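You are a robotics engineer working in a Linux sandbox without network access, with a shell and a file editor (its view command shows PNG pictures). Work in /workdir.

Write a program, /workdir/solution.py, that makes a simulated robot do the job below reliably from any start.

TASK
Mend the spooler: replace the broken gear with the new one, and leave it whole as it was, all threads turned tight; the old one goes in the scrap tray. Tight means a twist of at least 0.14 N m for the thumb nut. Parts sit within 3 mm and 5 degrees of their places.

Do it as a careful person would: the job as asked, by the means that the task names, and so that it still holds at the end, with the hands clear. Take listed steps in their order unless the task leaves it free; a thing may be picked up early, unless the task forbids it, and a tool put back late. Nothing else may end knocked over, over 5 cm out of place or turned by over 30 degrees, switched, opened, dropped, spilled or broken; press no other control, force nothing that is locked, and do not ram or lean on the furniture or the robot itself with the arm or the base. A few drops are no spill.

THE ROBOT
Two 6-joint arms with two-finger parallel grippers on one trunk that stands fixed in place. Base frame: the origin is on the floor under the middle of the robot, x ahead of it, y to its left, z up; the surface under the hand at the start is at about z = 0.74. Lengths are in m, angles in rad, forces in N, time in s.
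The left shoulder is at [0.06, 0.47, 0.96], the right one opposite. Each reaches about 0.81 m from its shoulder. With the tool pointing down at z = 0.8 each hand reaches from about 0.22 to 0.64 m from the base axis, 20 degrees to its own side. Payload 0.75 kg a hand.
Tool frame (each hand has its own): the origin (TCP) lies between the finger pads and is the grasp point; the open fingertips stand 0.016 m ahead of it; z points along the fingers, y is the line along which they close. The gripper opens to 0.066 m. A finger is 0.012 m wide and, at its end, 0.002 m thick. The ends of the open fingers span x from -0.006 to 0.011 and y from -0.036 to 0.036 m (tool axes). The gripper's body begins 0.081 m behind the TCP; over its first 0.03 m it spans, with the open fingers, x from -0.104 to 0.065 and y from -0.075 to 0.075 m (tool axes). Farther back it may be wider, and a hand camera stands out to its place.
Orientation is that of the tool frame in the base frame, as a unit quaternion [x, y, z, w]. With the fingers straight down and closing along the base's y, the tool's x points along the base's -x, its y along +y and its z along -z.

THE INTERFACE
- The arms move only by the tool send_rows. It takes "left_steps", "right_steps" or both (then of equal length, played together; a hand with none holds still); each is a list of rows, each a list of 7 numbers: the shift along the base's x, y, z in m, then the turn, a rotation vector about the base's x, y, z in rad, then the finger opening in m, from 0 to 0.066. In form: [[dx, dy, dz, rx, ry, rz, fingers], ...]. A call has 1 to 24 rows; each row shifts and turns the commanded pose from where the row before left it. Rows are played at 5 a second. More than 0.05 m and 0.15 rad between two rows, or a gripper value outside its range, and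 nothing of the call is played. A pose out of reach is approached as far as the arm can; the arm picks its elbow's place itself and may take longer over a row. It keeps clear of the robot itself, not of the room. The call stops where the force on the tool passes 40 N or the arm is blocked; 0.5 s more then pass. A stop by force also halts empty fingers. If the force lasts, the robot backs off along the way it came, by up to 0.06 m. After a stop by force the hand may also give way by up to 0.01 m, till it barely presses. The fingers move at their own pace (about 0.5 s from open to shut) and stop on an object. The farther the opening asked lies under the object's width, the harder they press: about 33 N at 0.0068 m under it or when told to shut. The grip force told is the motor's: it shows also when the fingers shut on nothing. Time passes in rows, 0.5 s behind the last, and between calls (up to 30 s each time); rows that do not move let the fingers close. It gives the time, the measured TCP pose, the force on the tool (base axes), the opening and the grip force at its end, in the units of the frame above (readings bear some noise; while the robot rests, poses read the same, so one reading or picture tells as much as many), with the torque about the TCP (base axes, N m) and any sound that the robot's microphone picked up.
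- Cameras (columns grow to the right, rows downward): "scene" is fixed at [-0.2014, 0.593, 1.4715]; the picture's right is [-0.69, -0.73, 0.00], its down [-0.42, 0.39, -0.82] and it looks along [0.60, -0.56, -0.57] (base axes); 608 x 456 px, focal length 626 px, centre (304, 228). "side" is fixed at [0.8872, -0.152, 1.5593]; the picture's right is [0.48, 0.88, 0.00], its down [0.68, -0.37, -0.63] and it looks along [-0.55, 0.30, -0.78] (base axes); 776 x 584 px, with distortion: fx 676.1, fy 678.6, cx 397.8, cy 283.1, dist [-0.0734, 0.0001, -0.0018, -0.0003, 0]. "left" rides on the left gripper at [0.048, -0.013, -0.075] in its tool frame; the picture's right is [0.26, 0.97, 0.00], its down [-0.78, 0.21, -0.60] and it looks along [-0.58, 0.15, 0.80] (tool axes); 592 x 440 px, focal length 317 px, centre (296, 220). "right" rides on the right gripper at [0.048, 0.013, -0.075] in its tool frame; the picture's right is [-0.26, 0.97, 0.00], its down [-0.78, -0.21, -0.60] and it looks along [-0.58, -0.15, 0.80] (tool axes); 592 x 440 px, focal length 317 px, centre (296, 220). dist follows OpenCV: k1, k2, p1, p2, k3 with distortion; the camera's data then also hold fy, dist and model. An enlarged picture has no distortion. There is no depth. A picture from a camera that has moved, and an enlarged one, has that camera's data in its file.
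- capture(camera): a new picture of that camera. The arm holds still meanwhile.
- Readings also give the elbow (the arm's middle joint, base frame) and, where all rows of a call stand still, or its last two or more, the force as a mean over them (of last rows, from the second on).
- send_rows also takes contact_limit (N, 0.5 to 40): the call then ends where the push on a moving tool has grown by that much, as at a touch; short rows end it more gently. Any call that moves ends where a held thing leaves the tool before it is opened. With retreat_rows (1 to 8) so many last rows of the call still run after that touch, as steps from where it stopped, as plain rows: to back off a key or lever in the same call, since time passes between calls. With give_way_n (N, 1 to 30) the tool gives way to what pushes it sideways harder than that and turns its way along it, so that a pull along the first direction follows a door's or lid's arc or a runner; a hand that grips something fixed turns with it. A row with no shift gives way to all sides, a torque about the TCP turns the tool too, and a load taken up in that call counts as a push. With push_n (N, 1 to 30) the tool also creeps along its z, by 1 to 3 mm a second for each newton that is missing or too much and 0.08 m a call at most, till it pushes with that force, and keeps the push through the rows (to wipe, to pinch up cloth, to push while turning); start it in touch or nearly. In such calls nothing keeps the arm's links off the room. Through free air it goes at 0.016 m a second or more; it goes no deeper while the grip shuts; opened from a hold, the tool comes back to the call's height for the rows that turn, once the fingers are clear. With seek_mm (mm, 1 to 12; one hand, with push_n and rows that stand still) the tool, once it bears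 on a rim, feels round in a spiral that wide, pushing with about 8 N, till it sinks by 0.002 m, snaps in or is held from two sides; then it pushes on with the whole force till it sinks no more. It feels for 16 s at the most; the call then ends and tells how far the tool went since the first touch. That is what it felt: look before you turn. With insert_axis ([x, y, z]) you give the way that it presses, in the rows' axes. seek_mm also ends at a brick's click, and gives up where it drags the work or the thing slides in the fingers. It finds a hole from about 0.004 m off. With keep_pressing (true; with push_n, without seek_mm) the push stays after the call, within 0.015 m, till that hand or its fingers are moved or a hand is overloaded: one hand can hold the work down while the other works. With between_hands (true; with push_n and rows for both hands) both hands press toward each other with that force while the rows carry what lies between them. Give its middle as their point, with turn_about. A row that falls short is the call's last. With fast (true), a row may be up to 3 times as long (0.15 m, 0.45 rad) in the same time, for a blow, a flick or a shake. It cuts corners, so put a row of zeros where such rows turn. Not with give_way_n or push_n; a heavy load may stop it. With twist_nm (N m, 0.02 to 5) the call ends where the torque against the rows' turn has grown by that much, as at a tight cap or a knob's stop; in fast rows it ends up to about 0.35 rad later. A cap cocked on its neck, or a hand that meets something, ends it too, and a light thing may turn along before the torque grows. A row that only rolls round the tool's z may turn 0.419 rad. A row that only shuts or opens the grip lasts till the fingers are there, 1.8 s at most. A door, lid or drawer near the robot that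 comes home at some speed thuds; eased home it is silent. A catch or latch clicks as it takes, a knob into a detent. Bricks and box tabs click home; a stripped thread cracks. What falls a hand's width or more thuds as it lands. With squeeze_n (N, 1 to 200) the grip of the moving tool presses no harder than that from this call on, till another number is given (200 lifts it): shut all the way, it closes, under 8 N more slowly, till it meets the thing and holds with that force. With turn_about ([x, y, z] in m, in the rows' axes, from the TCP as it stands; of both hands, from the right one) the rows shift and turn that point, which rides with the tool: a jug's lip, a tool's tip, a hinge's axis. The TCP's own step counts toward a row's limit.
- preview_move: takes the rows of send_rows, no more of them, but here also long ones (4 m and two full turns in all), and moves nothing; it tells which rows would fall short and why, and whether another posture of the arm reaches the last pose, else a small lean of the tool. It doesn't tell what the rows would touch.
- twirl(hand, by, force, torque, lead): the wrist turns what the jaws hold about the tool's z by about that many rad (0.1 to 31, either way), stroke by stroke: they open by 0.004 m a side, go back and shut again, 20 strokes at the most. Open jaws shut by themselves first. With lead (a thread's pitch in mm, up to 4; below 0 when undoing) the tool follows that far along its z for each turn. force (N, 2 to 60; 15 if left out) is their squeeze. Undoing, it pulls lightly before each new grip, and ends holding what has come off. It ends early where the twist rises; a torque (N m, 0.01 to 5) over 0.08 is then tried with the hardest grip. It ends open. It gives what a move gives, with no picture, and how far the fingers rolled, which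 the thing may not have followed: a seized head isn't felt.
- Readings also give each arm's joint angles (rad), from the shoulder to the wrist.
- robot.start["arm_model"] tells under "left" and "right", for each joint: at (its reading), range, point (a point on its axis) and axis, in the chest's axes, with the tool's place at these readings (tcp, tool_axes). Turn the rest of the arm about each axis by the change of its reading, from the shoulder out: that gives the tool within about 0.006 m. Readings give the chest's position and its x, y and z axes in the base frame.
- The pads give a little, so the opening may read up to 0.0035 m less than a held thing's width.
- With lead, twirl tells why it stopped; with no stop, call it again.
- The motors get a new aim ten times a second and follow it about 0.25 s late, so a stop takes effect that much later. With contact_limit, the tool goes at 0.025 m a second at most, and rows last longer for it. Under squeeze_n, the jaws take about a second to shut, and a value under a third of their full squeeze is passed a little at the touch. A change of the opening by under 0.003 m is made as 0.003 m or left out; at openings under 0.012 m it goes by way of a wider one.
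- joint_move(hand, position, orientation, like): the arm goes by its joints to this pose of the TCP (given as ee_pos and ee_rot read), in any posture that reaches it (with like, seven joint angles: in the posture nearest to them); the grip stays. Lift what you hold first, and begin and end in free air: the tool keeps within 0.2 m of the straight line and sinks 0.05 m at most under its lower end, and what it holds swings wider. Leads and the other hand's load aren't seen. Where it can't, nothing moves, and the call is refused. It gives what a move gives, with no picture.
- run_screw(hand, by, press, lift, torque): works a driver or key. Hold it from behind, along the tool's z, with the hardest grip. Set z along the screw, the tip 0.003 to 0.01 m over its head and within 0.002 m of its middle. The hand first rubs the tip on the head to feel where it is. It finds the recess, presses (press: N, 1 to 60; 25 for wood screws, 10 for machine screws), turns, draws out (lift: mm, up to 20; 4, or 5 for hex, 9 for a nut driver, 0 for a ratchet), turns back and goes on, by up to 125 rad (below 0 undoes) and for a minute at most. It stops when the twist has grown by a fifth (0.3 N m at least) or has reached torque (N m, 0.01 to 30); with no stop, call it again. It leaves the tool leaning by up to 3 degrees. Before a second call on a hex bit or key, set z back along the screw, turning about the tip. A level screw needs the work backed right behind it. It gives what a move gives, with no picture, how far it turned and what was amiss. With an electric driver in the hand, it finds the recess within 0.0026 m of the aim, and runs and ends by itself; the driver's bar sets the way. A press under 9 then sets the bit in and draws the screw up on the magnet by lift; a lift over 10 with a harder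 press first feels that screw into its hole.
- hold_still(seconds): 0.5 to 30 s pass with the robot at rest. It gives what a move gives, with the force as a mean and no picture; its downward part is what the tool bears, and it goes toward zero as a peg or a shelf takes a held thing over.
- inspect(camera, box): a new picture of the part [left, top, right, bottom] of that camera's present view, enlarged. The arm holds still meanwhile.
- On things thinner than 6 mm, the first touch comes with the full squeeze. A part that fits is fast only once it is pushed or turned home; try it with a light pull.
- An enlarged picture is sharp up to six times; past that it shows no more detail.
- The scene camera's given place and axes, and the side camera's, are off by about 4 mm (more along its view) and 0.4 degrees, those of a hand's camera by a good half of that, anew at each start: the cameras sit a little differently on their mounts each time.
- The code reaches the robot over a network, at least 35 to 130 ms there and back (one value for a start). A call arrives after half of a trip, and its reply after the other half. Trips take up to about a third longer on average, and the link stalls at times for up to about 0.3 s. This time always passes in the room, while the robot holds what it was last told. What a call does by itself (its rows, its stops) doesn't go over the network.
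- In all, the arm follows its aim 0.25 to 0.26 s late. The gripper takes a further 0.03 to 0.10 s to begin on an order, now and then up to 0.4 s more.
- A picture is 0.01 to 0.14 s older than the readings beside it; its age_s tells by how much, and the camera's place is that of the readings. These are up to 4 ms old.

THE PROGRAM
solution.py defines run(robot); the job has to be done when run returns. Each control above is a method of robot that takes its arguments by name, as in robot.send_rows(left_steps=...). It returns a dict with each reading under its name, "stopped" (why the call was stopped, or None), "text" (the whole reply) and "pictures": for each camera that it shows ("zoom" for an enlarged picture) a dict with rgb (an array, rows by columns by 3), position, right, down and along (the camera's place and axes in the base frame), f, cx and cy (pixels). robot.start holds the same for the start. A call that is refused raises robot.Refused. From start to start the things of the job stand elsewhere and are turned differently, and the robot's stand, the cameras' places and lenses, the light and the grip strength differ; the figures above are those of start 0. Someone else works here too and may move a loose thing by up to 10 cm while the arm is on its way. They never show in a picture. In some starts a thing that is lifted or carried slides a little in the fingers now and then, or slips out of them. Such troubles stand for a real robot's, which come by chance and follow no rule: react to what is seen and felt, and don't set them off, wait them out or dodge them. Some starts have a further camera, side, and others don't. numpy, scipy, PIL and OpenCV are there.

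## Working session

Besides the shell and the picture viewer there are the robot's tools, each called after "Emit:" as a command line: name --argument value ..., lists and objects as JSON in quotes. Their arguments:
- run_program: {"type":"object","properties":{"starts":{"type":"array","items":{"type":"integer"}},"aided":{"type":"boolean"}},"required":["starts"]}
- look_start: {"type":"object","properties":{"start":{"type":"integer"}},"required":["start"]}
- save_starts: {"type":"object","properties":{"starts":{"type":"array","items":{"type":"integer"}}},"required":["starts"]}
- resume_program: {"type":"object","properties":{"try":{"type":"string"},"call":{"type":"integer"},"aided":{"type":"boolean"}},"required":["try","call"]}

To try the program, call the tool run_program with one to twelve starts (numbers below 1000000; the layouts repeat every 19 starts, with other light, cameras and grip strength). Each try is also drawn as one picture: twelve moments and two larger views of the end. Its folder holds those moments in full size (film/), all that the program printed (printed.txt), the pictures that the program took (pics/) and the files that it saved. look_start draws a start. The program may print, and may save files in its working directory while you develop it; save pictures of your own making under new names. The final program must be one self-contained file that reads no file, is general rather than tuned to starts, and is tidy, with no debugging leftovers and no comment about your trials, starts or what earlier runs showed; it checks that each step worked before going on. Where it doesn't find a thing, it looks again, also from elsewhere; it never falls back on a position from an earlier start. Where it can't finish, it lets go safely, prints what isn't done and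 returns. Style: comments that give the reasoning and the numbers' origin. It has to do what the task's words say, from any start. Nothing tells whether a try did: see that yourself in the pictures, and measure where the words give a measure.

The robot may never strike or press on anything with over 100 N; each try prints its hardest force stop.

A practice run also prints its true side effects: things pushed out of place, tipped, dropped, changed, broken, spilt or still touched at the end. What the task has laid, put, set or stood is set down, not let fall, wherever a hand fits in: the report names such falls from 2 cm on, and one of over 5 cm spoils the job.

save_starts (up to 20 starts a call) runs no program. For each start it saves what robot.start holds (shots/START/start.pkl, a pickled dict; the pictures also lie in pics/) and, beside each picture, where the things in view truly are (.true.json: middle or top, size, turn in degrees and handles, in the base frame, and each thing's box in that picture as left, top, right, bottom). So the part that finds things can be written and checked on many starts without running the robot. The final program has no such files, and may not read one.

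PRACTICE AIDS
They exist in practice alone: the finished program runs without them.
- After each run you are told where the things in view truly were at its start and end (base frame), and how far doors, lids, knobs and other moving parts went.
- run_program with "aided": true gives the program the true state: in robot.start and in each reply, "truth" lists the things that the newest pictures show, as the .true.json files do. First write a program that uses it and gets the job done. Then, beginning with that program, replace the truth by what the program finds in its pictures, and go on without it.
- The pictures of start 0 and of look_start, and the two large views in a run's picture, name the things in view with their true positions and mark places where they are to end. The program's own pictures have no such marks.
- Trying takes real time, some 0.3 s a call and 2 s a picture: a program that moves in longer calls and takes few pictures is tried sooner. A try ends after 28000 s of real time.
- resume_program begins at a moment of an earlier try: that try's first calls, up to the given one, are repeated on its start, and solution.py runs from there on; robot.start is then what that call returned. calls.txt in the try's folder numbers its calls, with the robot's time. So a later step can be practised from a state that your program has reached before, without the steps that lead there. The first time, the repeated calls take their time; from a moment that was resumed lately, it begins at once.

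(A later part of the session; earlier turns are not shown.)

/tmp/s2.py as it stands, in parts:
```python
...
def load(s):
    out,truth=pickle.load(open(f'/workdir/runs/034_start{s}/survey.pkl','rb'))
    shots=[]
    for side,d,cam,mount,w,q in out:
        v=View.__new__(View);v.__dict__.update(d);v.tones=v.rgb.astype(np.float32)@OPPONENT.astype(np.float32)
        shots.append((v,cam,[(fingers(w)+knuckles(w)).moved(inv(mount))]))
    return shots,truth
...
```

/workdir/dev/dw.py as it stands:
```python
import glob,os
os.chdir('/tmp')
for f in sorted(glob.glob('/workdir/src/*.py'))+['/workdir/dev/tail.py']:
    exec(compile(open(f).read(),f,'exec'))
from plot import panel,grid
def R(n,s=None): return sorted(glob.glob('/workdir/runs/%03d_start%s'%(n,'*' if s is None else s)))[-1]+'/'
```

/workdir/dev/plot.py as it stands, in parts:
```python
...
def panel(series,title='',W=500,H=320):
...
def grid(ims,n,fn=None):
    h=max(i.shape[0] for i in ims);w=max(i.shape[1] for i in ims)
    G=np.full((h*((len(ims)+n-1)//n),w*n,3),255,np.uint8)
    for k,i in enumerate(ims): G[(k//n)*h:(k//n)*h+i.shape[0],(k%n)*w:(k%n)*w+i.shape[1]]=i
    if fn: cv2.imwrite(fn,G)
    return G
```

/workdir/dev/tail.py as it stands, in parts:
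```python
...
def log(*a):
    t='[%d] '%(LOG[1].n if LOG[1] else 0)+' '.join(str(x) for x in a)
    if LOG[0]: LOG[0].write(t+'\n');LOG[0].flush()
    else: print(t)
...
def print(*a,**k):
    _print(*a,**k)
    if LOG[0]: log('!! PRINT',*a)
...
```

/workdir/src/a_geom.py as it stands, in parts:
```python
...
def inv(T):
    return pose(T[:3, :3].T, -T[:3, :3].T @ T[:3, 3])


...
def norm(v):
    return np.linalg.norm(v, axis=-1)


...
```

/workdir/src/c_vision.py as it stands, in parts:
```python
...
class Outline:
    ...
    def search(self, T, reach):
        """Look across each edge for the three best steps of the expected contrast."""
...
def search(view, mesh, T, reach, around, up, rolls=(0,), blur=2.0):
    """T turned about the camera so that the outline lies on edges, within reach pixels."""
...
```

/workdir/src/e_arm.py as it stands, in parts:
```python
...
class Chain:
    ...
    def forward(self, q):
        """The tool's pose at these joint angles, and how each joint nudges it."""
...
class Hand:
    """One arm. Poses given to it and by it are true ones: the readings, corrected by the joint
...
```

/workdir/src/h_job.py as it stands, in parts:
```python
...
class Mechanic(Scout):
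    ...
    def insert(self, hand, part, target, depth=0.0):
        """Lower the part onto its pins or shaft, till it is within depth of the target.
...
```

Emit:
run_program --starts '[0,1,2,3,4,6,9,12,13,15,16,18]' --aided true

```text
start 0: the program ran to its end; ended at 843 s after 790 calls; force stops 0; side effects: none; picture: runs/041_start0/film.png
truly, at the start (base frame, m): crank gear middle [0.42, 0.122, 0.773], turned -90.0 degrees; spindle gear middle [0.42, 0.026, 0.773], turned -90.0 degrees; new gear middle [0.271, 0.041, 0.746], turned -126.0 degrees; gear cover middle [0.42, 0.082, 0.773], turned -90.0 degrees; thumb nut middle [0.42, 0.064, 0.782], turned -90.0 degrees; spooler crank middle [0.42, 0.145, 0.805], turned -90.0 degrees; winding cone middle [0.42, 0.026, 0.826], turned -90.0 degrees; broken gear middle [0.42, 0.064, 0.762], turned -82.0 degrees; scrap tray top [0.524, 0.312, 0.744], turned -99.0 degrees; scrap tray middle [0.524, 0.312, 0.755], turned -99.0 degrees; leaflet middle [0.599, -0.033, 0.873], turned -81.0 degrees
truly, at the end (base frame, m): crank gear middle [0.42, 0.122, 0.773], turned -90.0 degrees; spindle gear middle [0.42, 0.026, 0.773], turned -91.0 degrees; new gear middle [0.42, 0.064, 0.762], turned -148.0 degrees; gear cover middle [0.42, 0.082, 0.773], turned -90.0 degrees; thumb nut middle [0.42, 0.064, 0.782], turned -166.0 degrees; spooler crank middle [0.421, 0.145, 0.805], turned -91.0 degrees; winding cone middle [0.42, 0.026, 0.826], turned -90.0 degrees; broken gear middle [0.525, 0.311, 0.75], turned 15.0 degrees; scrap tray top [0.524, 0.312, 0.744], turned -99.0 degrees; scrap tray middle [0.524, 0.312, 0.755], turned -99.0 degrees
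DONE
calls 790 sim 843 real 582 cpu 45

start 1: the program ran to its end; ended at 929 s after 817 calls; force stops 1, the hardest at 40 N; side effects: none; picture: runs/041_start1/film.png
truly, at the start (base frame, m): crank gear middle [0.47, 0.122, 0.773], turned -90.0 degrees; spindle gear middle [0.47, 0.026, 0.773], turned -90.0 degrees; new gear middle [0.314, -0.072, 0.746], turned -19.0 degrees; gear cover middle [0.47, 0.082, 0.773], turned -90.0 degrees; thumb nut middle [0.47, 0.064, 0.782], turned -90.0 degrees; spooler crank middle [0.47, 0.145, 0.805], turned -90.0 degrees; winding cone middle [0.47, 0.026, 0.826], turned -90.0 degrees; broken gear middle [0.47, 0.064, 0.762], turned -82.0 degrees; scrap tray top [0.338, 0.305, 0.744], turned -51.0 degrees; scrap tray middle [0.338, 0.305, 0.755], turned -51.0 degrees; leaflet middle [0.64, 0.083, 0.873], turned -84.0 degrees
truly, at the end (base frame, m): crank gear middle [0.47, 0.122, 0.773], turned -89.0 degrees; spindle gear middle [0.47, 0.026, 0.773], turned -91.0 degrees; new gear middle [0.47, 0.064, 0.762], turned -49.0 degrees; gear cover middle [0.47, 0.083, 0.773], turned -90.0 degrees; thumb nut middle [0.47, 0.064, 0.782], turned 0.0 degrees; spooler crank middle [0.323, 0.077, 0.762], turned -92.0 degrees; winding cone middle [0.545, 0.37, 0.788], turned -90.0 degrees; broken gear middle [0.338, 0.303, 0.75], turned 48.0 degrees; scrap tray top [0.339, 0.304, 0.744], turned -51.0 degrees; leaflet middle [0.64, 0.083, 0.873], turned -84.0 degrees; scrap tray middle [0.339, 0.304, 0.755], turned -51.0 degrees
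trying again: the left arm stopped: stopped in row 2 (left hand): the held thing left the tool; the commanded pose is now the measured one
trying again: the left arm stopped: stopped in row 4 (left hand): the held thing left the tool; the commanded pose is now the measured one
trying again: the left arm stopped: stopped in row 9 (left hand): the held thing left the tool; the commanded pose is now the measured one
trying again: the fingers met something on the way to the thumb nut
trying again: the left arm stopped: out of reach
trying again: the left arm stopped: stopped in row 7 (left hand): the held thing left the tool; the commanded pose is now the measured one
trying again: the fingers met something on the way to the thumb nut
trying again: the left arm stopped: out of reach
trying again: the left arm stopped: stopped in row 9 (left hand): the force on the tool passed its limit at 40 N (the readings are from after the stop); the commanded pose is now the measured one
trying again: the fingers met something on the way to the thumb nut
FAILED Unfinished('the thumb nut could not be put in its place')
calls 817 sim 929 real 618 cpu 42

start 2: the program ran to its end; ended at 853 s after 769 calls; force stops 0; side effects: none; picture: runs/041_start2/film.png
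truly, at the start (base frame, m): crank gear middle [0.42, 0.022, 0.773], turned -90.0 degrees; spindle gear middle [0.42, -0.074, 0.773], turned -90.0 degrees; new gear middle [0.339, 0.035, 0.746], turned 98.0 degrees; gear cover middle [0.42, -0.018, 0.773], turned -90.0 degrees; thumb nut middle [0.42, -0.036, 0.782], turned -90.0 degrees; spooler crank middle [0.42, 0.045, 0.805], turned -90.0 degrees; winding cone middle [0.42, -0.074, 0.826], turned -90.0 degrees; broken gear middle [0.42, -0.036, 0.762], turned -82.0 degrees; scrap tray top [0.282, 0.221, 0.744], turned -103.0 degrees; scrap tray middle [0.282, 0.221, 0.755], turned -103.0 degrees; leaflet middle [0.633, 0.076, 0.873], turned -86.0 degrees
truly, at the end (base frame, m): crank gear middle [0.42, 0.022, 0.773], turned -88.0 degrees; spindle gear middle [0.42, -0.074, 0.773], turned -90.0 degrees; new gear middle [0.42, -0.036, 0.762], turned 157.0 degrees; gear cover middle [0.42, -0.018, 0.773], turned -90.0 degrees; thumb nut middle [0.42, -0.036, 0.782], turned 161.0 degrees; spooler crank middle [0.42, 0.045, 0.805], turned -90.0 degrees; winding cone middle [0.42, -0.074, 0.826], turned -90.0 degrees; broken gear middle [0.284, 0.221, 0.75], turned 175.0 degrees; scrap tray top [0.282, 0.221, 0.744], turned -103.0 degrees; scrap tray middle [0.282, 0.221, 0.755], turned -103.0 degrees
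DONE
calls 769 sim 853 real 551 cpu 44

start 3: the program ran to its end; ended at 360 s after 261 calls; force stops 0; side effects: none; picture: runs/041_start3/film.png
truly, at the start (base frame, m): crank gear middle [0.52, -0.028, 0.773], turned -90.0 degrees; spindle gear middle [0.52, -0.124, 0.773], turned -90.0 degrees; new gear middle [0.393, -0.105, 0.746], turned 82.0 degrees; gear cover middle [0.52, -0.068, 0.773], turned -90.0 degrees; thumb nut middle [0.52, -0.086, 0.782], turned -90.0 degrees; spooler crank middle [0.52, -0.005, 0.805], turned -90.0 degrees; winding cone middle [0.52, -0.124, 0.826], turned -90.0 degrees; broken gear middle [0.52, -0.086, 0.762], turned -82.0 degrees; scrap tray top [0.398, 0.185, 0.744], turned -80.0 degrees; scrap tray middle [0.398, 0.185, 0.755], turned -80.0 degrees
truly, at the end (base frame, m): crank gear middle [0.52, -0.028, 0.773], turned -91.0 degrees; spindle gear middle [0.52, -0.124, 0.773], turned -90.0 degrees; new gear middle [0.393, -0.105, 0.746], turned 82.0 degrees; gear cover middle [0.52, -0.068, 0.773], turned -90.0 degrees; thumb nut middle [0.52, -0.086, 0.783], turned -148.0 degrees; spooler crank middle [0.503, -0.315, 0.762], turned -91.0 degrees; winding cone middle [0.39, -0.284, 0.788], turned -90.0 degrees; broken gear middle [0.52, -0.086, 0.762], turned -82.0 degrees; scrap tray top [0.398, 0.185, 0.744], turned -80.0 degrees; scrap tray middle [0.398, 0.185, 0.755], turned -80.0 degrees
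trying again: the right arm stopped: stopped in row 3 (right hand): the held thing left the tool; the commanded pose is now the measured one
FAILED Unfinished('not found: the thumb nut')
calls 261 sim 360 real 221 cpu 21

start 4: the program ran to its end; ended at 998 s after 825 calls; force stops 0; side effects: none; picture: runs/041_start4/film.png
truly, at the start (base frame, m): crank gear middle [0.42, 0.022, 0.773], turned -90.0 degrees; spindle gear middle [0.42, -0.074, 0.773], turned -90.0 degrees; new gear middle [0.415, -0.209, 0.746], turned -175.0 degrees; gear cover middle [0.42, -0.018, 0.773], turned -90.0 degrees; thumb nut middle [0.42, -0.036, 0.782], turned -90.0 degrees; spooler crank middle [0.42, 0.045, 0.805], turned -90.0 degrees; winding cone middle [0.42, -0.074, 0.826], turned -90.0 degrees; broken gear middle [0.42, -0.036, 0.762], turned -82.0 degrees; scrap tray top [0.462, 0.225, 0.744], turned -114.0 degrees; scrap tray middle [0.462, 0.225, 0.755], turned -114.0 degrees; leaflet middle [0.652, -0.013, 0.873], turned -89.0 degrees
truly, at the end (base frame, m): crank gear middle [0.42, 0.022, 0.773], turned -91.0 degrees; spindle gear middle [0.42, -0.074, 0.773], turned -94.0 degrees; new gear middle [0.42, -0.036, 0.762], turned -147.0 degrees; gear cover middle [0.42, -0.018, 0.773], turned -90.0 degrees; thumb nut middle [0.42, -0.036, 0.782], turned 176.0 degrees; spooler crank middle [0.42, 0.045, 0.805], turned -89.0 degrees; winding cone middle [0.42, -0.074, 0.826], turned -91.0 degrees; broken gear middle [0.463, 0.225, 0.75], turned -136.0 degrees; scrap tray top [0.462, 0.225, 0.744], turned -114.0 degrees; scrap tray middle [0.462, 0.225, 0.755], turned -114.0 degrees
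DONE
calls 825 sim 998 real 667 cpu 51

start 6: the program ran to its end; ended at 1072 s after 970 calls; force stops 1, the hardest at 46 N; side effects: none; picture: runs/041_start6/film.png
truly, at the start (base frame, m): crank gear middle [0.37, 0.122, 0.773], turned -90.0 degrees; spindle gear middle [0.37, 0.026, 0.773], turned -90.0 degrees; new gear middle [0.277, -0.091, 0.746], turned 0.0 degrees; gear cover middle [0.37, 0.082, 0.773], turned -90.0 degrees; thumb nut middle [0.37, 0.064, 0.782], turned -90.0 degrees; spooler crank middle [0.37, 0.145, 0.805], turned -90.0 degrees; winding cone middle [0.37, 0.026, 0.826], turned -90.0 degrees; broken gear middle [0.37, 0.064, 0.762], turned -82.0 degrees; scrap tray top [0.331, 0.347, 0.744], turned -97.0 degrees; leaflet middle [0.527, 0.128, 0.873], turned -89.0 degrees; scrap tray middle [0.331, 0.347, 0.755], turned -97.0 degrees
truly, at the end (base frame, m): crank gear middle [0.37, 0.122, 0.773], turned -90.0 degrees; spindle gear middle [0.37, 0.026, 0.773], turned -94.0 degrees; new gear middle [0.37, 0.064, 0.762], turned -16.0 degrees; gear cover middle [0.37, 0.082, 0.773], turned -90.0 degrees; thumb nut middle [0.37, 0.064, 0.786], turned 81.0 degrees; spooler crank middle [0.252, 0.23, 0.762], turned -46.0 degrees; winding cone middle [0.529, 0.422, 0.788], turned 0.0 degrees; broken gear middle [0.333, 0.346, 0.75], turned 1.0 degrees; scrap tray top [0.331, 0.347, 0.744], turned -97.0 degrees; leaflet middle [0.527, 0.128, 0.873], turned -89.0 degrees; scrap tray middle [0.331, 0.347, 0.755], turned -97.0 degrees
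trying again: the fingers missed the cover
trying again: the left arm stopped: stopped in row 2 (left hand): the held thing left the tool; the commanded pose is now the measured one
trying again: the left arm stopped: stopped in row 9 (left hand): the force on the tool passed its limit at 46 N (the readings are from after the stop); the commanded pose is now the measured one
trying again: the fingers met something on the way to the thumb nut
trying again: the fingers met something on the way to the thumb nut
trying again: the fingers met something on the way to the thumb nut
trying again: the fingers met something on the way to the thumb nut
trying again: the fingers met something on the way to the thumb nut
trying again: the fingers met something on the way to the thumb nut
trying again: the fingers met something on the way to the thumb nut
FAILED Unfinished('the thumb nut could not be put in its place')
calls 970 sim 1072 real 669 cpu 52

start 9: the program ran to its end; ended at 372 s after 289 calls; force stops 0; side effects: none; picture: runs/041_start9/film.png
truly, at the start (base frame, m): crank gear middle [0.52, -0.028, 0.773], turned -90.0 degrees; spindle gear middle [0.52, -0.124, 0.773], turned -90.0 degrees; new gear middle [0.44, -0.296, 0.746], turned -16.0 degrees; gear cover middle [0.52, -0.068, 0.773], turned -90.0 degrees; thumb nut middle [0.52, -0.086, 0.782], turned -90.0 degrees; spooler crank middle [0.52, -0.005, 0.805], turned -90.0 degrees; winding cone middle [0.52, -0.124, 0.826], turned -90.0 degrees; broken gear middle [0.52, -0.086, 0.762], turned -82.0 degrees; scrap tray top [0.455, 0.178, 0.744], turned -124.0 degrees; scrap tray middle [0.455, 0.178, 0.755], turned -124.0 degrees; leaflet middle [0.7, -0.052, 0.873],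 turned -85.0 degrees
truly, at the end (base frame, m): crank gear middle [0.52, -0.028, 0.773], turned -90.0 degrees; spindle gear middle [0.52, -0.124, 0.773], turned -90.0 degrees; new gear middle [0.44, -0.296, 0.746], turned -16.0 degrees; gear cover middle [0.52, -0.068, 0.773], turned -90.0 degrees; thumb nut middle [0.52, -0.086, 0.784], turned 168.0 degrees; spooler crank middle [0.381, -0.066, 0.762], turned -88.0 degrees; winding cone middle [0.565, -0.407, 0.788], turned -91.0 degrees; broken gear middle [0.52, -0.086, 0.762], turned -82.0 degrees; scrap tray top [0.455, 0.178, 0.744], turned -124.0 degrees; scrap tray middle [0.455, 0.178, 0.755], turned -124.0 degrees
trying again: the right arm stopped: stopped in row 3 (right hand): the held thing left the tool; the commanded pose is now the measured one
FAILED Unfinished('not found: the thumb nut')
calls 289 sim 372 real 228 cpu 22

start 12: the program ran to its end; ended at 1214 s after 1068 calls; force stops 0; side effects: none; picture: runs/041_start12/film.png
truly, at the start (base frame, m): crank gear middle [0.37, -0.028, 0.773], turned -90.0 degrees; spindle gear middle [0.37, -0.124, 0.773], turned -90.0 degrees; new gear middle [0.22, -0.327, 0.746], turned 75.0 degrees; gear cover middle [0.37, -0.068, 0.773], turned -90.0 degrees; thumb nut middle [0.37, -0.086, 0.782], turned -90.0 degrees; spooler crank middle [0.37, -0.005, 0.805], turned -90.0 degrees; winding cone middle [0.37, -0.124, 0.826], turned -90.0 degrees; broken gear middle [0.37, -0.086, 0.762], turned -82.0 degrees; scrap tray top [0.389, 0.226, 0.744], turned -74.0 degrees; scrap tray middle [0.389, 0.226, 0.755], turned -74.0 degrees; leaflet middle [0.554, -0.12, 0.873], turned -92.0 degrees
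truly, at the end (base frame, m): crank gear middle [0.37, -0.028, 0.773], turned -90.0 degrees; spindle gear middle [0.37, -0.124, 0.773], turned -89.0 degrees; new gear middle [0.37, -0.086, 0.762], turned 164.0 degrees; gear cover middle [0.37, -0.068, 0.773], turned -90.0 degrees; thumb nut middle [0.37, -0.086, 0.782], turned -16.0 degrees; spooler crank middle [0.37, -0.005, 0.805], turned -90.0 degrees; winding cone middle [0.37, -0.124, 0.826], turned -89.0 degrees; broken gear middle [0.39, 0.231, 0.75], turned -156.0 degrees; scrap tray top [0.387, 0.232, 0.744], turned -74.0 degrees; scrap tray middle [0.387, 0.232, 0.755], turned -74.0 degrees
trying again: the scrap tray is not where it was
trying again: the crank is not where it was
DONE
calls 1068 sim 1214 real 805 cpu 63

start 13: the program ran to its end; ended at 584 s after 448 calls; force stops 0; side effects: none; picture: runs/041_start13/film.png
truly, at the start (base frame, m): crank gear middle [0.47, 0.122, 0.773], turned -90.0 degrees; spindle gear middle [0.47, 0.026, 0.773], turned -90.0 degrees; new gear middle [0.552, 0.023, 0.746], turned 58.0 degrees; gear cover middle [0.47, 0.082, 0.773], turned -90.0 degrees; thumb nut middle [0.47, 0.064, 0.782], turned -90.0 degrees; spooler crank middle [0.47, 0.145, 0.805], turned -90.0 degrees; winding cone middle [0.47, 0.026, 0.826], turned -90.0 degrees; broken gear middle [0.47, 0.064, 0.762], turned -82.0 degrees; scrap tray top [0.374, 0.324, 0.744], turned -65.0 degrees; scrap tray middle [0.374, 0.324, 0.755], turned -65.0 degrees
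truly, at the end (base frame, m): crank gear middle [0.47, 0.122, 0.773], turned -88.0 degrees; spindle gear middle [0.47, 0.026, 0.773], turned -89.0 degrees; new gear middle [0.552, 0.023, 0.746], turned 58.0 degrees; gear cover middle [0.428, 0.445, 0.743], turned -180.0 degrees; thumb nut middle [0.33, 0.19, 0.746], turned 173.0 degrees; spooler crank middle [0.323, 0.092, 0.762], turned -90.0 degrees; winding cone middle [0.57, 0.378, 0.788], turned -90.0 degrees; broken gear middle [0.47, 0.064, 0.762], turned -78.0 degrees; scrap tray top [0.374, 0.324, 0.744], turned -65.0 degrees; scrap tray middle [0.374, 0.324, 0.755], turned -65.0 degrees
trying again: the left arm stopped: stopped in row 7 (left hand): the held thing left the tool; the commanded pose is now the measured one
FAILED Unfinished('not found: the broken gear')
calls 448 sim 584 real 353 cpu 33

start 15: the program ran to its end; ended at 1402 s after 1407 calls; force stops 0; side effects: none; picture: runs/041_start15/film.png
truly, at the start (base frame, m): crank gear middle [0.47, 0.172, 0.773], turned -90.0 degrees; spindle gear middle [0.47, 0.076, 0.773], turned -90.0 degrees; new gear middle [0.304, -0.025, 0.746], turned -24.0 degrees; gear cover middle [0.47, 0.132, 0.773], turned -90.0 degrees; thumb nut middle [0.47, 0.114, 0.782], turned -90.0 degrees; spooler crank middle [0.47, 0.195, 0.805], turned -90.0 degrees; winding cone middle [0.47, 0.076, 0.826], turned -90.0 degrees; broken gear middle [0.47, 0.114, 0.762], turned -82.0 degrees; scrap tray top [0.417, 0.425, 0.744], turned -102.0 degrees; scrap tray middle [0.417, 0.425, 0.755], turned -102.0 degrees; leaflet middle [0.671, 0.249, 0.873], turned -93.0 degrees
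truly, at the end (base frame, m): crank gear middle [0.47, 0.172, 0.773], turned -90.0 degrees; spindle gear middle [0.47, 0.076, 0.773], turned -89.0 degrees; new gear middle [0.47, 0.114, 0.762], turned -65.0 degrees; gear cover middle [0.47, 0.132, 0.773], turned -90.0 degrees; thumb nut middle [0.47, 0.114, 0.782], turned 123.0 degrees; spooler crank middle [0.47, 0.195, 0.805], turned -90.0 degrees; winding cone middle [0.47, 0.076, 0.826], turned -91.0 degrees; broken gear middle [0.418, 0.425, 0.75], turned -154.0 degrees; scrap tray top [0.417, 0.426, 0.744], turned -102.0 degrees; scrap tray middle [0.417, 0.426, 0.755], turned -102.0 degrees
trying again: the left arm stopped: stopped in row 2 (left hand): the held thing left the tool; the commanded pose is now the measured one
trying again: the left arm stopped: out of reach
DONE
calls 1407 sim 1402 real 911 cpu 64

start 16: the program ran to its end; ended at 1035 s after 1006 calls; force stops 1, the hardest at 47 N; side effects: none; picture: runs/041_start16/film.png
truly, at the start (base frame, m): crank gear middle [0.37, 0.072, 0.773], turned -90.0 degrees; spindle gear middle [0.37, -0.024, 0.773], turned -90.0 degrees; new gear middle [0.393, 0.178, 0.746], turned 102.0 degrees; gear cover middle [0.37, 0.032, 0.773], turned -90.0 degrees; thumb nut middle [0.37, 0.014, 0.782], turned -90.0 degrees; spooler crank middle [0.37, 0.095, 0.805], turned -90.0 degrees; winding cone middle [0.37, -0.024, 0.826], turned -90.0 degrees; broken gear middle [0.37, 0.014, 0.762], turned -82.0 degrees; scrap tray top [0.232, 0.193, 0.744], turned -109.0 degrees; scrap tray middle [0.232, 0.193, 0.755], turned -109.0 degrees; leaflet middle [0.603, 0.028, 0.873], turned -87.0 degrees
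truly, at the end (base frame, m): crank gear middle [0.37, 0.072, 0.773], turned -96.0 degrees; spindle gear middle [0.37, -0.024, 0.773], turned -91.0 degrees; new gear middle [0.37, 0.014, 0.762], turned 99.0 degrees; gear cover middle [0.37, 0.032, 0.773], turned -90.0 degrees; thumb nut middle [0.452, 0.04, 0.746], turned -137.0 degrees; spooler crank middle [0.341, 0.335, 0.762], turned -93.0 degrees; winding cone middle [0.447, 0.336, 0.788], turned -90.0 degrees; broken gear middle [0.231, 0.186, 0.75], turned -145.0 degrees; scrap tray top [0.231, 0.186, 0.744], turned -109.0 degrees; leaflet middle [0.603, 0.028, 0.873], turned -87.0 degrees; scrap tray middle [0.231, 0.186, 0.755], turned -109.0 degrees
trying again: the broken gear is not where it was
trying again: the left arm stopped: stopped in row 7 (left hand): the force on the tool passed its limit at 47 N (the readings are from after the stop); the commanded pose is now the measured one
trying again: the fingers met something on the way to the thumb nut
trying again: the left arm stopped: out of reach
trying again: the fingers missed the thumb nut
trying again: the fingers missed the thumb nut
trying again: the fingers missed the thumb nut
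trying again: the fingers missed the thumb nut
trying again: the fingers missed the thumb nut
trying again: the fingers missed the thumb nut
trying again: the fingers missed the thumb nut
FAILED Unfinished('the thumb nut could not be put in its place')
calls 1006 sim 1035 real 723 cpu 57

start 18: the program ran to its end; ended at 1174 s after 1024 calls; force stops 0; side effects: none; picture: runs/041_start18/film.png
truly, at the start (base frame, m): crank gear middle [0.47, 0.122, 0.773], turned -90.0 degrees; spindle gear middle [0.47, 0.026, 0.773], turned -90.0 degrees; new gear middle [0.524, -0.13, 0.746], turned -133.0 degrees; gear cover middle [0.47, 0.082, 0.773], turned -90.0 degrees; thumb nut middle [0.47, 0.064, 0.782], turned -90.0 degrees; spooler crank middle [0.47, 0.145, 0.805], turned -90.0 degrees; winding cone middle [0.47, 0.026, 0.826], turned -90.0 degrees; broken gear middle [0.47, 0.064, 0.762], turned -82.0 degrees; scrap tray top [0.505, 0.278, 0.744], turned -110.0 degrees; scrap tray middle [0.505, 0.278, 0.755], turned -110.0 degrees
truly, at the end (base frame, m): crank gear middle [0.47, 0.122, 0.773], turned -89.0 degrees; spindle gear middle [0.47, 0.026, 0.773], turned -90.0 degrees; new gear middle [0.47, 0.064, 0.762], turned -131.0 degrees; gear cover middle [0.47, 0.082, 0.773], turned -90.0 degrees; thumb nut middle [0.47, 0.064, 0.782], turned 133.0 degrees; spooler crank middle [0.535, 0.424, 0.762], turned -2.0 degrees; winding cone middle [0.305, 0.06, 0.788], turned -1.0 degrees; broken gear middle [0.507, 0.276, 0.75], turned -12.0 degrees; scrap tray top [0.506, 0.278, 0.744], turned -110.0 degrees; leaflet middle [0.707, 0.095, 0.873], turned -91.0 degrees; scrap tray middle [0.506, 0.278, 0.755], turned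 -110.0 degrees
trying again: the left arm stopped: stopped in row 2 (left hand): the held thing left the tool; the commanded pose is now the measured one
trying again: the left arm stopped: out of reach
trying again: the left arm stopped: stopped in row 2 (left hand): the held thing left the tool; the commanded pose is now the measured one
trying again: the fingers met something on the way to the thumb nut
trying again: the fingers met something on the way to the thumb nut
trying again: the fingers met something on the way to the thumb nut
trying again: the fingers met something on the way to the thumb nut
trying again: the fingers met something on the way to the thumb nut
trying again: the fingers met something on the way to the thumb nut
trying again: the fingers met something on the way to the thumb nut
FAILED Unfinished('the thumb nut could not be put in its place')
calls 1024 sim 1174 real 758 cpu 54
```

```bash
cd /workdir && cat > dev/ev.sh <<'E'
#!/bin/bash
# usage: ev.sh RUN START PATTERN BEFORE AFTER [nth]
f=/workdir/runs/$(printf %03d $1)_start$2/log.txt
grep -v "settle" $f | sed 's/dP \[[^]]*\]//; s/ \(W[12]\|tray\) [0-9./]*//g; s/; the commanded pose is now the measured one//; s/  */ /g' > /tmp/ev.txt
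n=$(grep -n -- "$3" /tmp/ev.txt | sed -n "${6:-1}p" | cut -d: -f1)
sed -n "$((n-$4)),$((n+$5))p" /tmp/ev.txt | cut -c1-${W:-190}
E
chmod +x dev/ev.sh; for s in 3 9 13; do echo "--- $s"; dev/ev.sh 41 $s "!! stopped" 6 4; done
```

```text
--- 3
[153] look r nut OK 0.2s plate 0.62/357 new 0.71/107 old 0.17/40 cover 0.60/149 nut 0.56/74 cone 0.26/64 | d [-0. -0. -0. -0.1 0. 0. ]
[159] look r nut OK 0.3s plate 0.66/402 new 0.85/38 old 0.19/74 cover 0.58/194 nut 0.59/312 crank 0.41/31 cone 0.26/50 | d [-0. 0. -0.1 -0.1 0.1 -0. ]
[166] advance left -2.8 xy [2.7 1.7] z/F 18.8/-1 18.4/-1 21.8/1 14.0/1 13.5/0 10.1/-1 4.0/-2 -2.8/3
[170] grip w 19.5 {'squeeze_n': 200}
[171] roll -5.20 twist 0.03 lag -0.011 w 19.5 drift [ 0.9 -1.1 0.4] F [-8.9 -6.9 1.8]
[173] advance left -0.0 xy [-0.2 -0.3] z/F -4.0/2 0.0/-14
[174] !! stopped: stopped in row 3 (right hand): the held thing left the tool
[174] !! PRINT trying again: the right arm stopped: stopped in row 3 (right hand): the held thing left the tool
[174] !! RECOVER
[179] travel r [ 463 -139 977] hd 39 lean 10 calls 2 miss [ 1.3 1.5 -4. 1.6 -0.8 0.2]
[180] look r plate OK 0.1s plate 0.60/420 old 0.30/50 cover 0.57/106
--- 9
[174] advance left 3.9 xy [0.1 0. ] z/F -4.0/-0 -3.9/-5 -4.0/3 -4.0/3 -3.9/0
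[178] roll 5.21 twist -0.01 lag 0.010 w 36.4 drift [-1.2 -2.9 -5.9] F [ 0.5 0.4 -0.2]
[183] look r nut OK 0.3s plate 0.66/357 new 0.69/237 old 0.14/42 cover 0.65/204 nut 0.50/306 crank 0.49/71 | d [-0.1 0. -0.4 -0.1 -0. -0.1]
[185] grip w 20.7 {'squeeze_n': 200}
[186] roll -5.20 twist 0.04 lag -0.005 w 20.7 drift [ 0. -0.3 0.8] F [-2.9 -1.4 -2.4]
[192] advance left 0.3 xy [2.7 0.8] z/F -4.0/-2 -2.9/-16 -2.8/-11 -2.8/-9 -2.8/-5 -2.2/-18 -0.3/-10
[193] !! stopped: stopped in row 3 (right hand): the held thing left the tool
[193] !! PRINT trying again: the right arm stopped: stopped in row 3 (right hand): the held thing left the tool
[193] !! RECOVER
[198] travel r [ 449 -137 977] hd 41 lean 10 calls 2 miss [ 0.8 0.2 -9.6 1.2 0.3 0.1]
[199] look r plate OK 0.2s plate 0.57/406 old 0.30/49 cover 0.56/119
--- 13
[320] plan old left [469 66 775] hd -89 lean 6 s0.560 c16 -> [370 327 762] hd 23 lean 6 s0.328 c8 0.3s
[322] travel l [469 73 844] hd -89 lean 6 calls 2 miss [ 4.1 2.3 3.4 -0.3 -0.3 -0. ]
[323] look l old OK 0.2s plate 0.59/435 new 0.68/178 old 0.32/169 | d [-0.1 -0. 0.2 -0.2 -0.1 -0.2]
[327] look l old OK 0.2s plate 0.60/573 new 0.61/42 old 0.41/411 | d [-0.2 0. 0.3 -0.4 -0.1 -0.1]
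[332] advance left -2.8 xy [ 0.2 -1. ] z/F 15.8/0 15.6/-2 8.8/-1 8.8/1 2.6/1 -2.8/4
[337] grip w 41.7 {'squeeze_n': 200}
[338] !! stopped: stopped in row 7 (left hand): the held thing left the tool
[338] !! PRINT trying again: the left arm stopped: stopped in row 7 (left hand): the held thing left the tool
[338] !! RECOVER
[343] travel l [412 125 979] hd -44 lean 10 calls 2 miss [ -0. 2. -10.9 1.1 2.4 0.1]
[344] look l plate OK 0.1s plate 0.47/320 new 0.55/138
```

```bash
cd /workdir && for s in 1 6 15 18; do echo "--- $s"; dev/ev.sh 41 $s "!! stopped" 5 0; done; echo "--- 6b";  dev/ev.sh 41 6 "!! stopped" 7 8 2; echo "--- 16";  dev/ev.sh 41 16 "!! stopped" 8 8
```

```text
--- 1
[662] roll 0.03 twist -0.18 lag 0.014 w 19.6 drift [0.1 0.1 0. ] F [-3.5 4.3 1.3]
[663] roll 0.03 twist -0.13 lag 0.012 w 19.6 drift [ 0.1 0.1 -0. ] F [-2.9 3.2 2.5]
[664] roll 0.03 twist -0.14 lag 0.007 w 19.6 drift [ 0.2 0.2 -0. ] F [-0.4 1.4 4.7]
[665] roll 0.03 twist -0.08 lag 0.000 w 19.3 drift [ 0.3 0.2 -0. ] F [-1.8 0.7 5.7]
[666] roll 0.03 twist -0.16 lag 0.007 w 19.3 drift [0. 0.2 0. ] F [-1.6 2.4 5.9]
[667] !! stopped: stopped in row 2 (left hand): the held thing left the tool
--- 6
[754] roll 0.03 twist -0.17 lag 0.036 w 20.7 drift [-0.2 0.1 -0. ] F [-2.6 0.2 5.8]
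[755] roll 0.03 twist -0.18 lag 0.030 w 20.7 drift [-0.3 0.2 -0.1] F [-2.6 0.3 4.2]
[756] roll 0.03 twist -0.07 lag 0.014 w 20.3 drift [-0.4 0.3 0.1] F [-2.3 1.4 0.3]
[757] roll 0.60 twist 0.02 lag 0.004 w 17.2 drift [-2.4 5.5 -1.2] F [-7.5 9.9 4.1]
[758] roll 0.60 twist 0.08 lag -0.007 w 11.3 drift [ 4.2 6.4 -1. ] F [-8.7 14.8 1.3]
[759] !! stopped: stopped in row 2 (left hand): the held thing left the tool
--- 15
[787] roll 0.03 twist -0.21 lag 0.024 w 20.5 drift [-0.1 0.2 -0.1] F [-7.2 6.7 6.8]
[788] roll 0.03 twist -0.13 lag 0.018 w 20.3 drift [-0. 0.4 -0.1] F [-8.3 6. 4. ]
[789] roll 0.03 twist -0.10 lag 0.008 w 20.0 drift [-0.1 0.4 0. ] F [-7.2 5.7 4.9]
[790] roll 0.60 twist -0.06 lag 0.003 w 15.6 drift [0.5 6.5 0.3] F [-11.3 12. 6.9]
[791] roll 0.60 twist -0.06 lag -0.002 w 12.4 drift [5.8 2. 0.4] F [-5.9 7.5 2.2]
[792] !! stopped: stopped in row 2 (left hand): the held thing left the tool
--- 18
[629] roll 0.03 twist -0.22 lag 0.022 w 20.5 drift [-0. 0.3 0. ] F [ 1.3 -1.6 1.6]
[630] roll 0.03 twist -0.22 lag 0.022 w 20.5 drift [ 0.2 0.2 -0.1] F [ 2. -1.8 1.5]
[631] roll 0.03 twist -0.16 lag 0.017 w 20.8 drift [-0.2 0.4 0.1] F [-0.8 0.3 0.2]
[632] roll 0.03 twist -0.20 lag 0.012 w 20.8 drift [0.1 0.1 0.2] F [-1.2 1. -0.1]
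[633] roll 0.60 twist 0.15 lag -0.023 w 16.5 drift [ 4.1 6.9 -0.3] F [-1.7 4.3 0.1]
[634] !! stopped: stopped in row 2 (left hand): the held thing left the tool
--- 6b
[809] roll -5.20 twist 0.04 lag -0.033 w 19.1 drift [-0.4 -0.9 1.3] F [ 1.3 -1.2 -5.2]
[815] advance left 2.1 xy [ 0.3 -0.4] z/F -4.0/-5 -2.1/-19 -2.1/-6 -2.1/-10 -2.1/-11 -2.1/-10
[819] roll 5.20 twist 0.02 lag -0.012 w 36.3 drift [-3. -0.6 -7.9] F [-0.4 0.9 -1.5]
[823] look l nut OK 0.3s plate 0.72/517 new 0.29/225 cover 0.54/121 nut 0.38/223 | d [ 0.2 0.1 -0.1 -0. 0.1 -0.1]
[825] grip w 20.7 {'squeeze_n': 200}
[826] roll -5.20 twist 0.05 lag -0.020 w 20.7 drift [1. 0.3 1.2] F [ 1.9 -1.8 -1.3]
[828] advance left 1.9 xy [ 0.3 -1.5] z/F -4.0/-1 -1.9/-16
[832] !! stopped: stopped in row 9 (left hand): the force on the tool passed its limit at 46 N (the readings are from after the stop)
[832] !! PRINT trying again: the left arm stopped: stopped in row 9 (left hand): the force on the tool passed its limit at 46 N (the readings are from after the stop)
[832] !! RECOVER
[834] plan nut left [370 60 798] hd -46 lean 0 s0.516 c12 -> [370 60 795] hd -61 lean 0 s0.516 c14 0.0s
[837] travel l [370 60 868] hd 159 lean 0 calls 3 miss [-0.2 2.9 -9.4 -1.2 -1.1 -0. ]
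[838] look l nut OK 0.2s plate 0.56/296 new 0.47/192 cover 0.46/126 nut 0.40/53 | d [ 0.1 0. 0. -0. 0.1 0. ]
[847] look l nut OK 0.3s plate 0.67/482 new 0.34/301 cover 0.50/138 nut 0.44/226 | d [ 0.2 0.1 0.4 -0.1 0.2 -0. ]
[852] advance left 33.3 xy [ 1.7 -2.3] z/F 24.6/-1 24.9/-1 31.3/-2 32.0/-0 33.3/0
[852] !! PRINT trying again: the fingers met something on the way to the thumb nut
--- 16
[524] plan nut left [374 14 795] hd -60 lean 1 s0.556 c14 0.0s
[528] travel l [374 14 814] hd 93 lean 1 calls 4 miss [ 0.6 1.3 0.7 -0.4 0.2 -0.1]
[530] look l nut OK 0.3s plate 0.67/474 new 0.40/271 cover 0.63/211 crank 0.42/47 nut 0.60/355 | d [ 0. 0.1 -0.3 -0.2 -0.2 0.4] inhand [ 0.6 0. 10.2]
[535] look l nut OK 0.3s plate 0.67/447 new 0.40/273 cover 0.63/228 crank 0.36/30 nut 0.58/346 | d [-0.1 0.1 0. -0. -0.3 -0.1] inhand [ 0.6 0.1 10.2]
[554] advance left 5.9 xy [-0.8 -0.5] z/F 14.5/-2 14.9/-1 14.4/-1 14.5/-0 12.4/0 11.0/1 10.0/3 10.0/4 9.1/8 9.0/8 8.2/12 8.1/12 6.2/10 5.9/13 6.0/7 5.9/18
[557] press F 9.1 -> 0.1/8 0.1/11 0.0/17 snapped False
[558] roll 2.60 twist -0.05 lag 0.012 w 19.2 drift [-0.2 0.5 -0.7] F [ 2.7 -4.5 14.9]
[559] roll 2.60 twist -0.02 lag 0.015 w 19.2 drift [ 0.5 -0.4 -0.5] F [ 3.9 -6.8 13. ]
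[563] !! stopped: stopped in row 7 (left hand): the force on the tool passed its limit at 47 N (the readings are from after the stop)
[563] !! PRINT trying again: the left arm stopped: stopped in row 7 (left hand): the force on the tool passed its limit at 47 N (the readings are from after the stop)
[563] !! RECOVER
[565] plan nut left [374 15 799] hd -60 lean 0 s0.555 c15 -> [374 15 795] hd -60 lean 0 s0.554 c14 0.0s
[567] travel l [374 15 869] hd 156 lean 0 calls 2 miss [-2.7 -0.2 -3.9 -1.1 -2. -0.6]
[568] look l nut OK 0.2s plate 0.43/245 new 0.39/171 cover 0.46/109 nut 0.40/57 | d [ 0. -0. 0.5 0. 0.1 -0. ]
[577] look l nut OK 0.3s plate 0.68/525 new 0.33/278 cover 0.50/118 nut 0.51/280 | d [-0. 0.1 0.6 -0.1 0. -0.1]
[584] advance left 22.2 xy [-0.1 -0.7] z/F 20.4/0 19.6/-1 18.6/-0 18.9/-0 21.0/-1 21.7/-0 22.2/-0
[584] !! PRINT trying again: the fingers met something on the way to the thumb nut
```

```bash
cd /workdir && cat > /tmp/m1.py <<'E'
import pickle,numpy as np
np.set_printoptions(precision=0,suppress=True,linewidth=200)
M=pickle.load(open('/workdir/runs/041_start6/moves.pkl','rb'))
for d in M:
    if 826<=d['n']<=852: print(d['n'],d['rows'],'bias',d['bias']*1e3,'want',(d['path'][-1]-d['q0'])*1e3,'got',(d['q1']-d['q0'])*1e3,'ahead',(d['a1']-d['q1'])*1e3,d['F1'])
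print(d['q1']*57.3)
E
python3 /tmp/m1.py | sed 's/\. */ /g' | cut -c1-170
```

```text
826 1 bias [  9 -29 42 -27 -38 25 ] want [-0 -3 -1 0 4 -0 ] got [  0 2 -10 -5 23 7 ] ahead [  6 -47 47 -20 -55 16 ] [  1 -3 -16 ]
829 1 bias [  9 -29 42 -27 -38 25 ] want [-0 -5 -2 0 7 -0 ] got [ 0 0 -5 -9 30 11 ] ahead [  7 -48 41 -16 -59 11 ] [-0 0 -1 ]
833 6 bias [ 0 4 12 0 -2 0 ] want [ -0 -45 -24 3 68 -8 ] got [  8 -28 -16 9 66 -7 ] ahead [ -8 -26 1 -4 2 -3 ] [ 0 -0 -3 ]
834 3 bias [ -5 -13 5 -2 -0 -1 ] want [ -0 -54 -45 3 98 -10 ] got [  1 -49 -56 2 104 -9 ] ahead [ -9 -31 11 1 -4 -3 ] [-0 0 -1 ]
835 24 bias [ -6 -18 7 -1 -2 -1 ] want [   11 -31 55 89 -24 -2865 ] got [   14 -12 -12 91 52 -2862 ] ahead [ -6 -50 79 -1 -80 -5 ] [ 1 -1 -0 ]
838 5 bias [ -6 -37 50 -1 -50 -3 ] want [  -2 53 121 -3 -201 -2 ] got [  -0 50 110 -0 -173 -10 ] ahead [-10 -21 66 -6 -80 3 ] [ 0 -0 2 ]
839 1 bias [ -9 -34 50 -4 -50 1 ] want [ -2 3 12 -3 -28 8 ] got [-2 2 2 -0 -3 2 ] ahead [-10 -21 63 -9 -77 10 ] [ 0 -0 2 ]
840 1 bias [ -9 -34 50 -7 -50 9 ] want [  1 0 9 -3 -25 7 ] got [ 2 1 -1 -8 1 16 ] ahead [ -7 -22 64 -4 -78 1 ] [-2 1 1 ]
841 1 bias [ -9 -34 50 -6 -50 3 ] want [ -1 -1 10 6 -26 -9 ] got [ 0 -0 0 3 -0 -3 ] ahead [-13 -48 63 -0 -78 -4 ] [ 1 -2 -1 ]
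842 1 bias [-11 -39 50 -2 -50 -2 ] want [ -1 -1 9 3 -26 -6 ] got [-1 0 -0 3 2 -7 ] ahead [-13 -53 64 -0 -79 -4 ] [ 2 -3 -1 ]
843 1 bias [-11 -44 50 -2 -50 -2 ] want [ -0 -1 10 0 -27 1 ] got [-1 -0 -1 1 1 -1 ] ahead [-13 -57 64 -1 -81 2 ] [ 0 -1 -2 ]
844 1 bias [-11 -48 50 -2 -50 -0 ] want [  1 -1 10 -1 -29 2 ] got [ 0 -8 1 -0 -2 0 ] ahead [ -8 -54 64 -5 -79 4 ] [ 2 -3 -1 ]
847 1 bias [-10 -48 50 -3 -50 2 ] want [  1 0 10 -4 -22 5 ] got [ 1 -1 2 -6 6 2 ] ahead [ -8 -53 63 -4 -80 7 ] [-0 1 -1 ]
848 1 bias [-10 -48 50 -3 -50 5 ] want [  0 -1 7 1 -24 2 ] got [  0 -14 2 0 -1 6 ] ahead [ -8 -49 60 -0 -75 2 ] [ 3 -3 -2 ]
849 1 bias [-10 -48 50 -2 -50 4 ] want [-0 3 0 1 -8 -4 ] got [-0 -0 -2 5 13 -0 ] ahead [ -8 -33 57 -3 -73 -2 ] [-2 2 -0 ]
850 1 bias [-10 -42 50 -2 -50 -0 ] want [  0 2 2 -4 -19 -4 ] got [ 0 -0 -5 -4 7 -4 ] ahead [ -8 -27 61 -4 -78 -2 ] [-1 4 0 ]
[  53 41 74 -1 68 -149 ]
```

```bash
cd /workdir && cat > /tmp/m2.py <<'E'
from dw import *
import glob,re
st=pickle.load(open('/workdir/shots/8/start.pkl','rb'))
class Rb: start=st
H={s:Hand(Rb,s) for s in('left','right')}
def load(s,run=41):
    M=pickle.load(open(R(run,s)+'moves.pkl','rb'));L=open(R(run,s)+'log.txt').read()
    m=re.search(r'\[(\d+)\] !! (stopped|short)',L);end=int(m[1])-2 if m else 1e9
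    return [d for d in M if d['n']<end]
if __name__=='__main__':
  for s in (0,1,2,3,4,6,9,12,13,15,16,18):
    M=load(s);side=max(H,key=lambda x:sum(d['side']==x for d in M));h=H[side]
    A=[];y=[];jj=[]
    for d in M:
        if d['side']!=side or d['pressing'] or abs(d['F1']).max()>3.5: continue
        T,J=h.chain.forward(d['q1']);Ji=np.linalg.inv(J)
        last=d['q1']-d['q0'] if d['rows']==1 else d['path'][-1]-d['path'][-2]
        dq=d['q1']-d['q0']
        for j in range(6):
            if abs(last[j])>2e-3 and (d['rows']>1 or np.sign(dq[j])==np.sign((d['path'][-1]-d['q0'])[j])):
                r=np.zeros(6+6+6+2);r[j]=1;r[6+j]=np.sign(last[j]);r[12:15]=Ji[j,:3];r[15:18]=Ji[j,3:]@T[:3,:3]
                if j in(1,2): r[17+j]=norm(T[:2,3]-h.shoulder[:2])-.45
                A.append(r);y.append((d['a1']-d['q1'])[j]);jj.append(j)
    A,y,jj=np.array(A),np.array(y)*1e3,np.array(jj)
    x=np.linalg.solve(A.T@A+np.eye(20)*.01,A.T@y);e=y-A@x
    print(s,side[0],'sag',x[:6].round(),'play',x[6:12],'pos',x[12:15].round(),'E',x[15:18].round(),'res',np.array([e[jj==j].std() for j in range(6)]))
E
dev/py /tmp/m2.py
```

```text
0 l sag [  0. -17.  -8.   1.  -0.   3.] play [ 1.2 14.8  6.3  2.3  3.5  2.6] pos [ 2.  1. -2.] E [-3.  3.  1.] res [3.3 4.1 6.1 3.3 4.3 6.6]
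1 l sag [ -1. -15. -10.   1.   0.   3.] play [ 2.5 14.3  4.7  1.9  1.7  2.2] pos [ 0. -1. -0.] E [-1.  2. -3.] res [2.6 5.  6.6 3.  5.2 4.7]
2 r sag [  0. -18.  -9.   1.   1.   2.] play [ 2.4 16.   4.9  1.3  2.9  1.9] pos [ 1.  1. -3.] E [6. 5. 2.] res [3.  4.9 7.1 2.6 5.4 4.3]
3 r sag [ -1. -16. -21.  -1.  11.   2.] play [ 1.  11.4  7.4  1.1  3.   1.8] pos [-0.  1. -4.] E [4. 0. 3.] res [3.2 6.9 7.4 2.7 5.4 4. ]
4 r sag [  1. -18.  -7.  -0.  -0.   4.] play [ 2.2 13.1  7.3  1.3  3.5  2.1] pos [ 2.  0. -2.] E [4. 3. 1.] res [2.8 4.  5.6 3.1 4.5 4.5]
6 l sag [ -2. -14.  -5.  -1.  -7.   1.] play [ 2.1 14.   5.5  1.7  3.5  1.8] pos [ 1. -1.  2.] E [1. 5. 0.] res [3.2 4.3 5.3 2.6 4.6 4.3]
9 r sag [  2. -17.  -9.   1.   2.   2.] play [ 3.4 13.4  5.   2.8  2.5  3.6] pos [ 2.  1. -2.] E [ 4. -0.  5.] res [4.7 4.8 9.8 2.2 6.  4.7]
12 r sag [ -0. -16.  -7.   0.  -2.  -0.] play [ 2.1 13.   6.   2.1  3.1  1.8] pos [1. 1. 2.] E [4. 3. 1.] res [3.1 4.1 5.  3.4 4.1 4.7]
13 l sag [  0. -18.  -8.   1.   1.   2.] play [ 1.2 13.9  6.5  1.4  3.1  2.8] pos [ 2. -0. -1.] E [-4.  1. -1.] res [2.  4.4 4.2 2.8 4.2 4.3]
15 l sag [ -2. -13.  -9.   2.  -3.  -0.] play [ 1.8 14.3  6.   2.5  3.2  1.5] pos [0. 0. 0.] E [-4.  2. -3.] res [2.3 3.8 4.8 3.9 4.8 4.2]
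16 l sag [  2. -19.  -7.   1.   1.  -0.] play [ 1.7 14.   6.1  2.7  3.7  2.3] pos [ 2.  0. -1.] E [0. 4. 0.] res [2.  4.4 7.3 3.5 5.2 4.6]
18 l sag [ -0. -16. -10.   1.   0.   2.] play [ 2.1 14.7  5.9  2.5  4.1  3.2] pos [ 1.  0. -0.] E [-0.  2. -2.] res [2.  4.3 5.6 2.7 5.  3.8]
```

```bash
cd /workdir && cat > /tmp/m3.py <<'E'
import sys;sys.path.insert(0,'/tmp')
from m2 import *
PL=np.array([2.5,13,4,2,2,2])*1e-3
same=[[] for _ in range(6)];rev=[[] for _ in range(6)];cur=[[] for _ in range(6)];stk=[[] for _ in range(6)]
for s in (0,1,2,3,4,6,9,12,13,15,16,18):
    M=load(s)
    for p,d in zip(M,M[1:]):
        if p['side']!=d['side'] or d['n']-p['n']>1 or d['rows']>1 or p['rows']>1 or max(abs(d['F1']).max(),abs(p['F1']).max())>3.5: continue
        for j in range(6):
            w=(d['path'][-1]-d['q0'])[j];g=(d['q1']-d['q0'])[j];gp=(p['q1']-p['q0'])[j]
            da=((d['a1']-d['q1'])-(p['a1']-p['q1']))[j];cmd=(d['a1']-p['a1'])[j]
            if abs(w)>1e-3: cur[j].append(((g-w)*np.sign(w),abs(w),np.sign(w)==np.sign(gp)))
            if abs(gp)>1.5e-3 and np.sign(cmd)==np.sign(gp): same[j].append((abs(cmd),g*np.sign(cmd)))
            if abs(gp)>1.5e-3 and np.sign(cmd)==-np.sign(gp): rev[j].append((abs(cmd),g*np.sign(cmd)))
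ims=[]
for j in range(6):
    c=np.array(cur[j])*1e3;print(j,'err same %.1f±%.1f rev %.1f±%.1f'%(c[c[:,2]>0,0].mean(),c[c[:,2]>0,0].std(),c[c[:,2]==0,0].mean(),c[c[:,2]==0,0].std()),len(c))
    a,b=[np.clip(np.array(x)*1e3,-10,50 if j==1 else 25) for x in(same[j],rev[j])]
    ims.append(panel([(a[:,0],a[:,1],1),(b[:,0],b[:,1],1)],'joint %d: got vs aim step (blue same, red reversed)'%j))
grid(ims,3,'/tmp/v.png')
E
dev/py /tmp/m3.py
```

```text
0 err same 0.7±2.0 rev -0.8±1.9 606
1 err same 1.7±2.9 rev -2.5±3.4 1062
2 err same 1.2±4.4 rev -2.1±4.1 966
3 err same 1.6±4.2 rev -0.8±3.4 577
4 err same 1.5±4.4 rev -2.2±4.1 739
5 err same 1.7±4.5 rev -0.7±4.3 640
```

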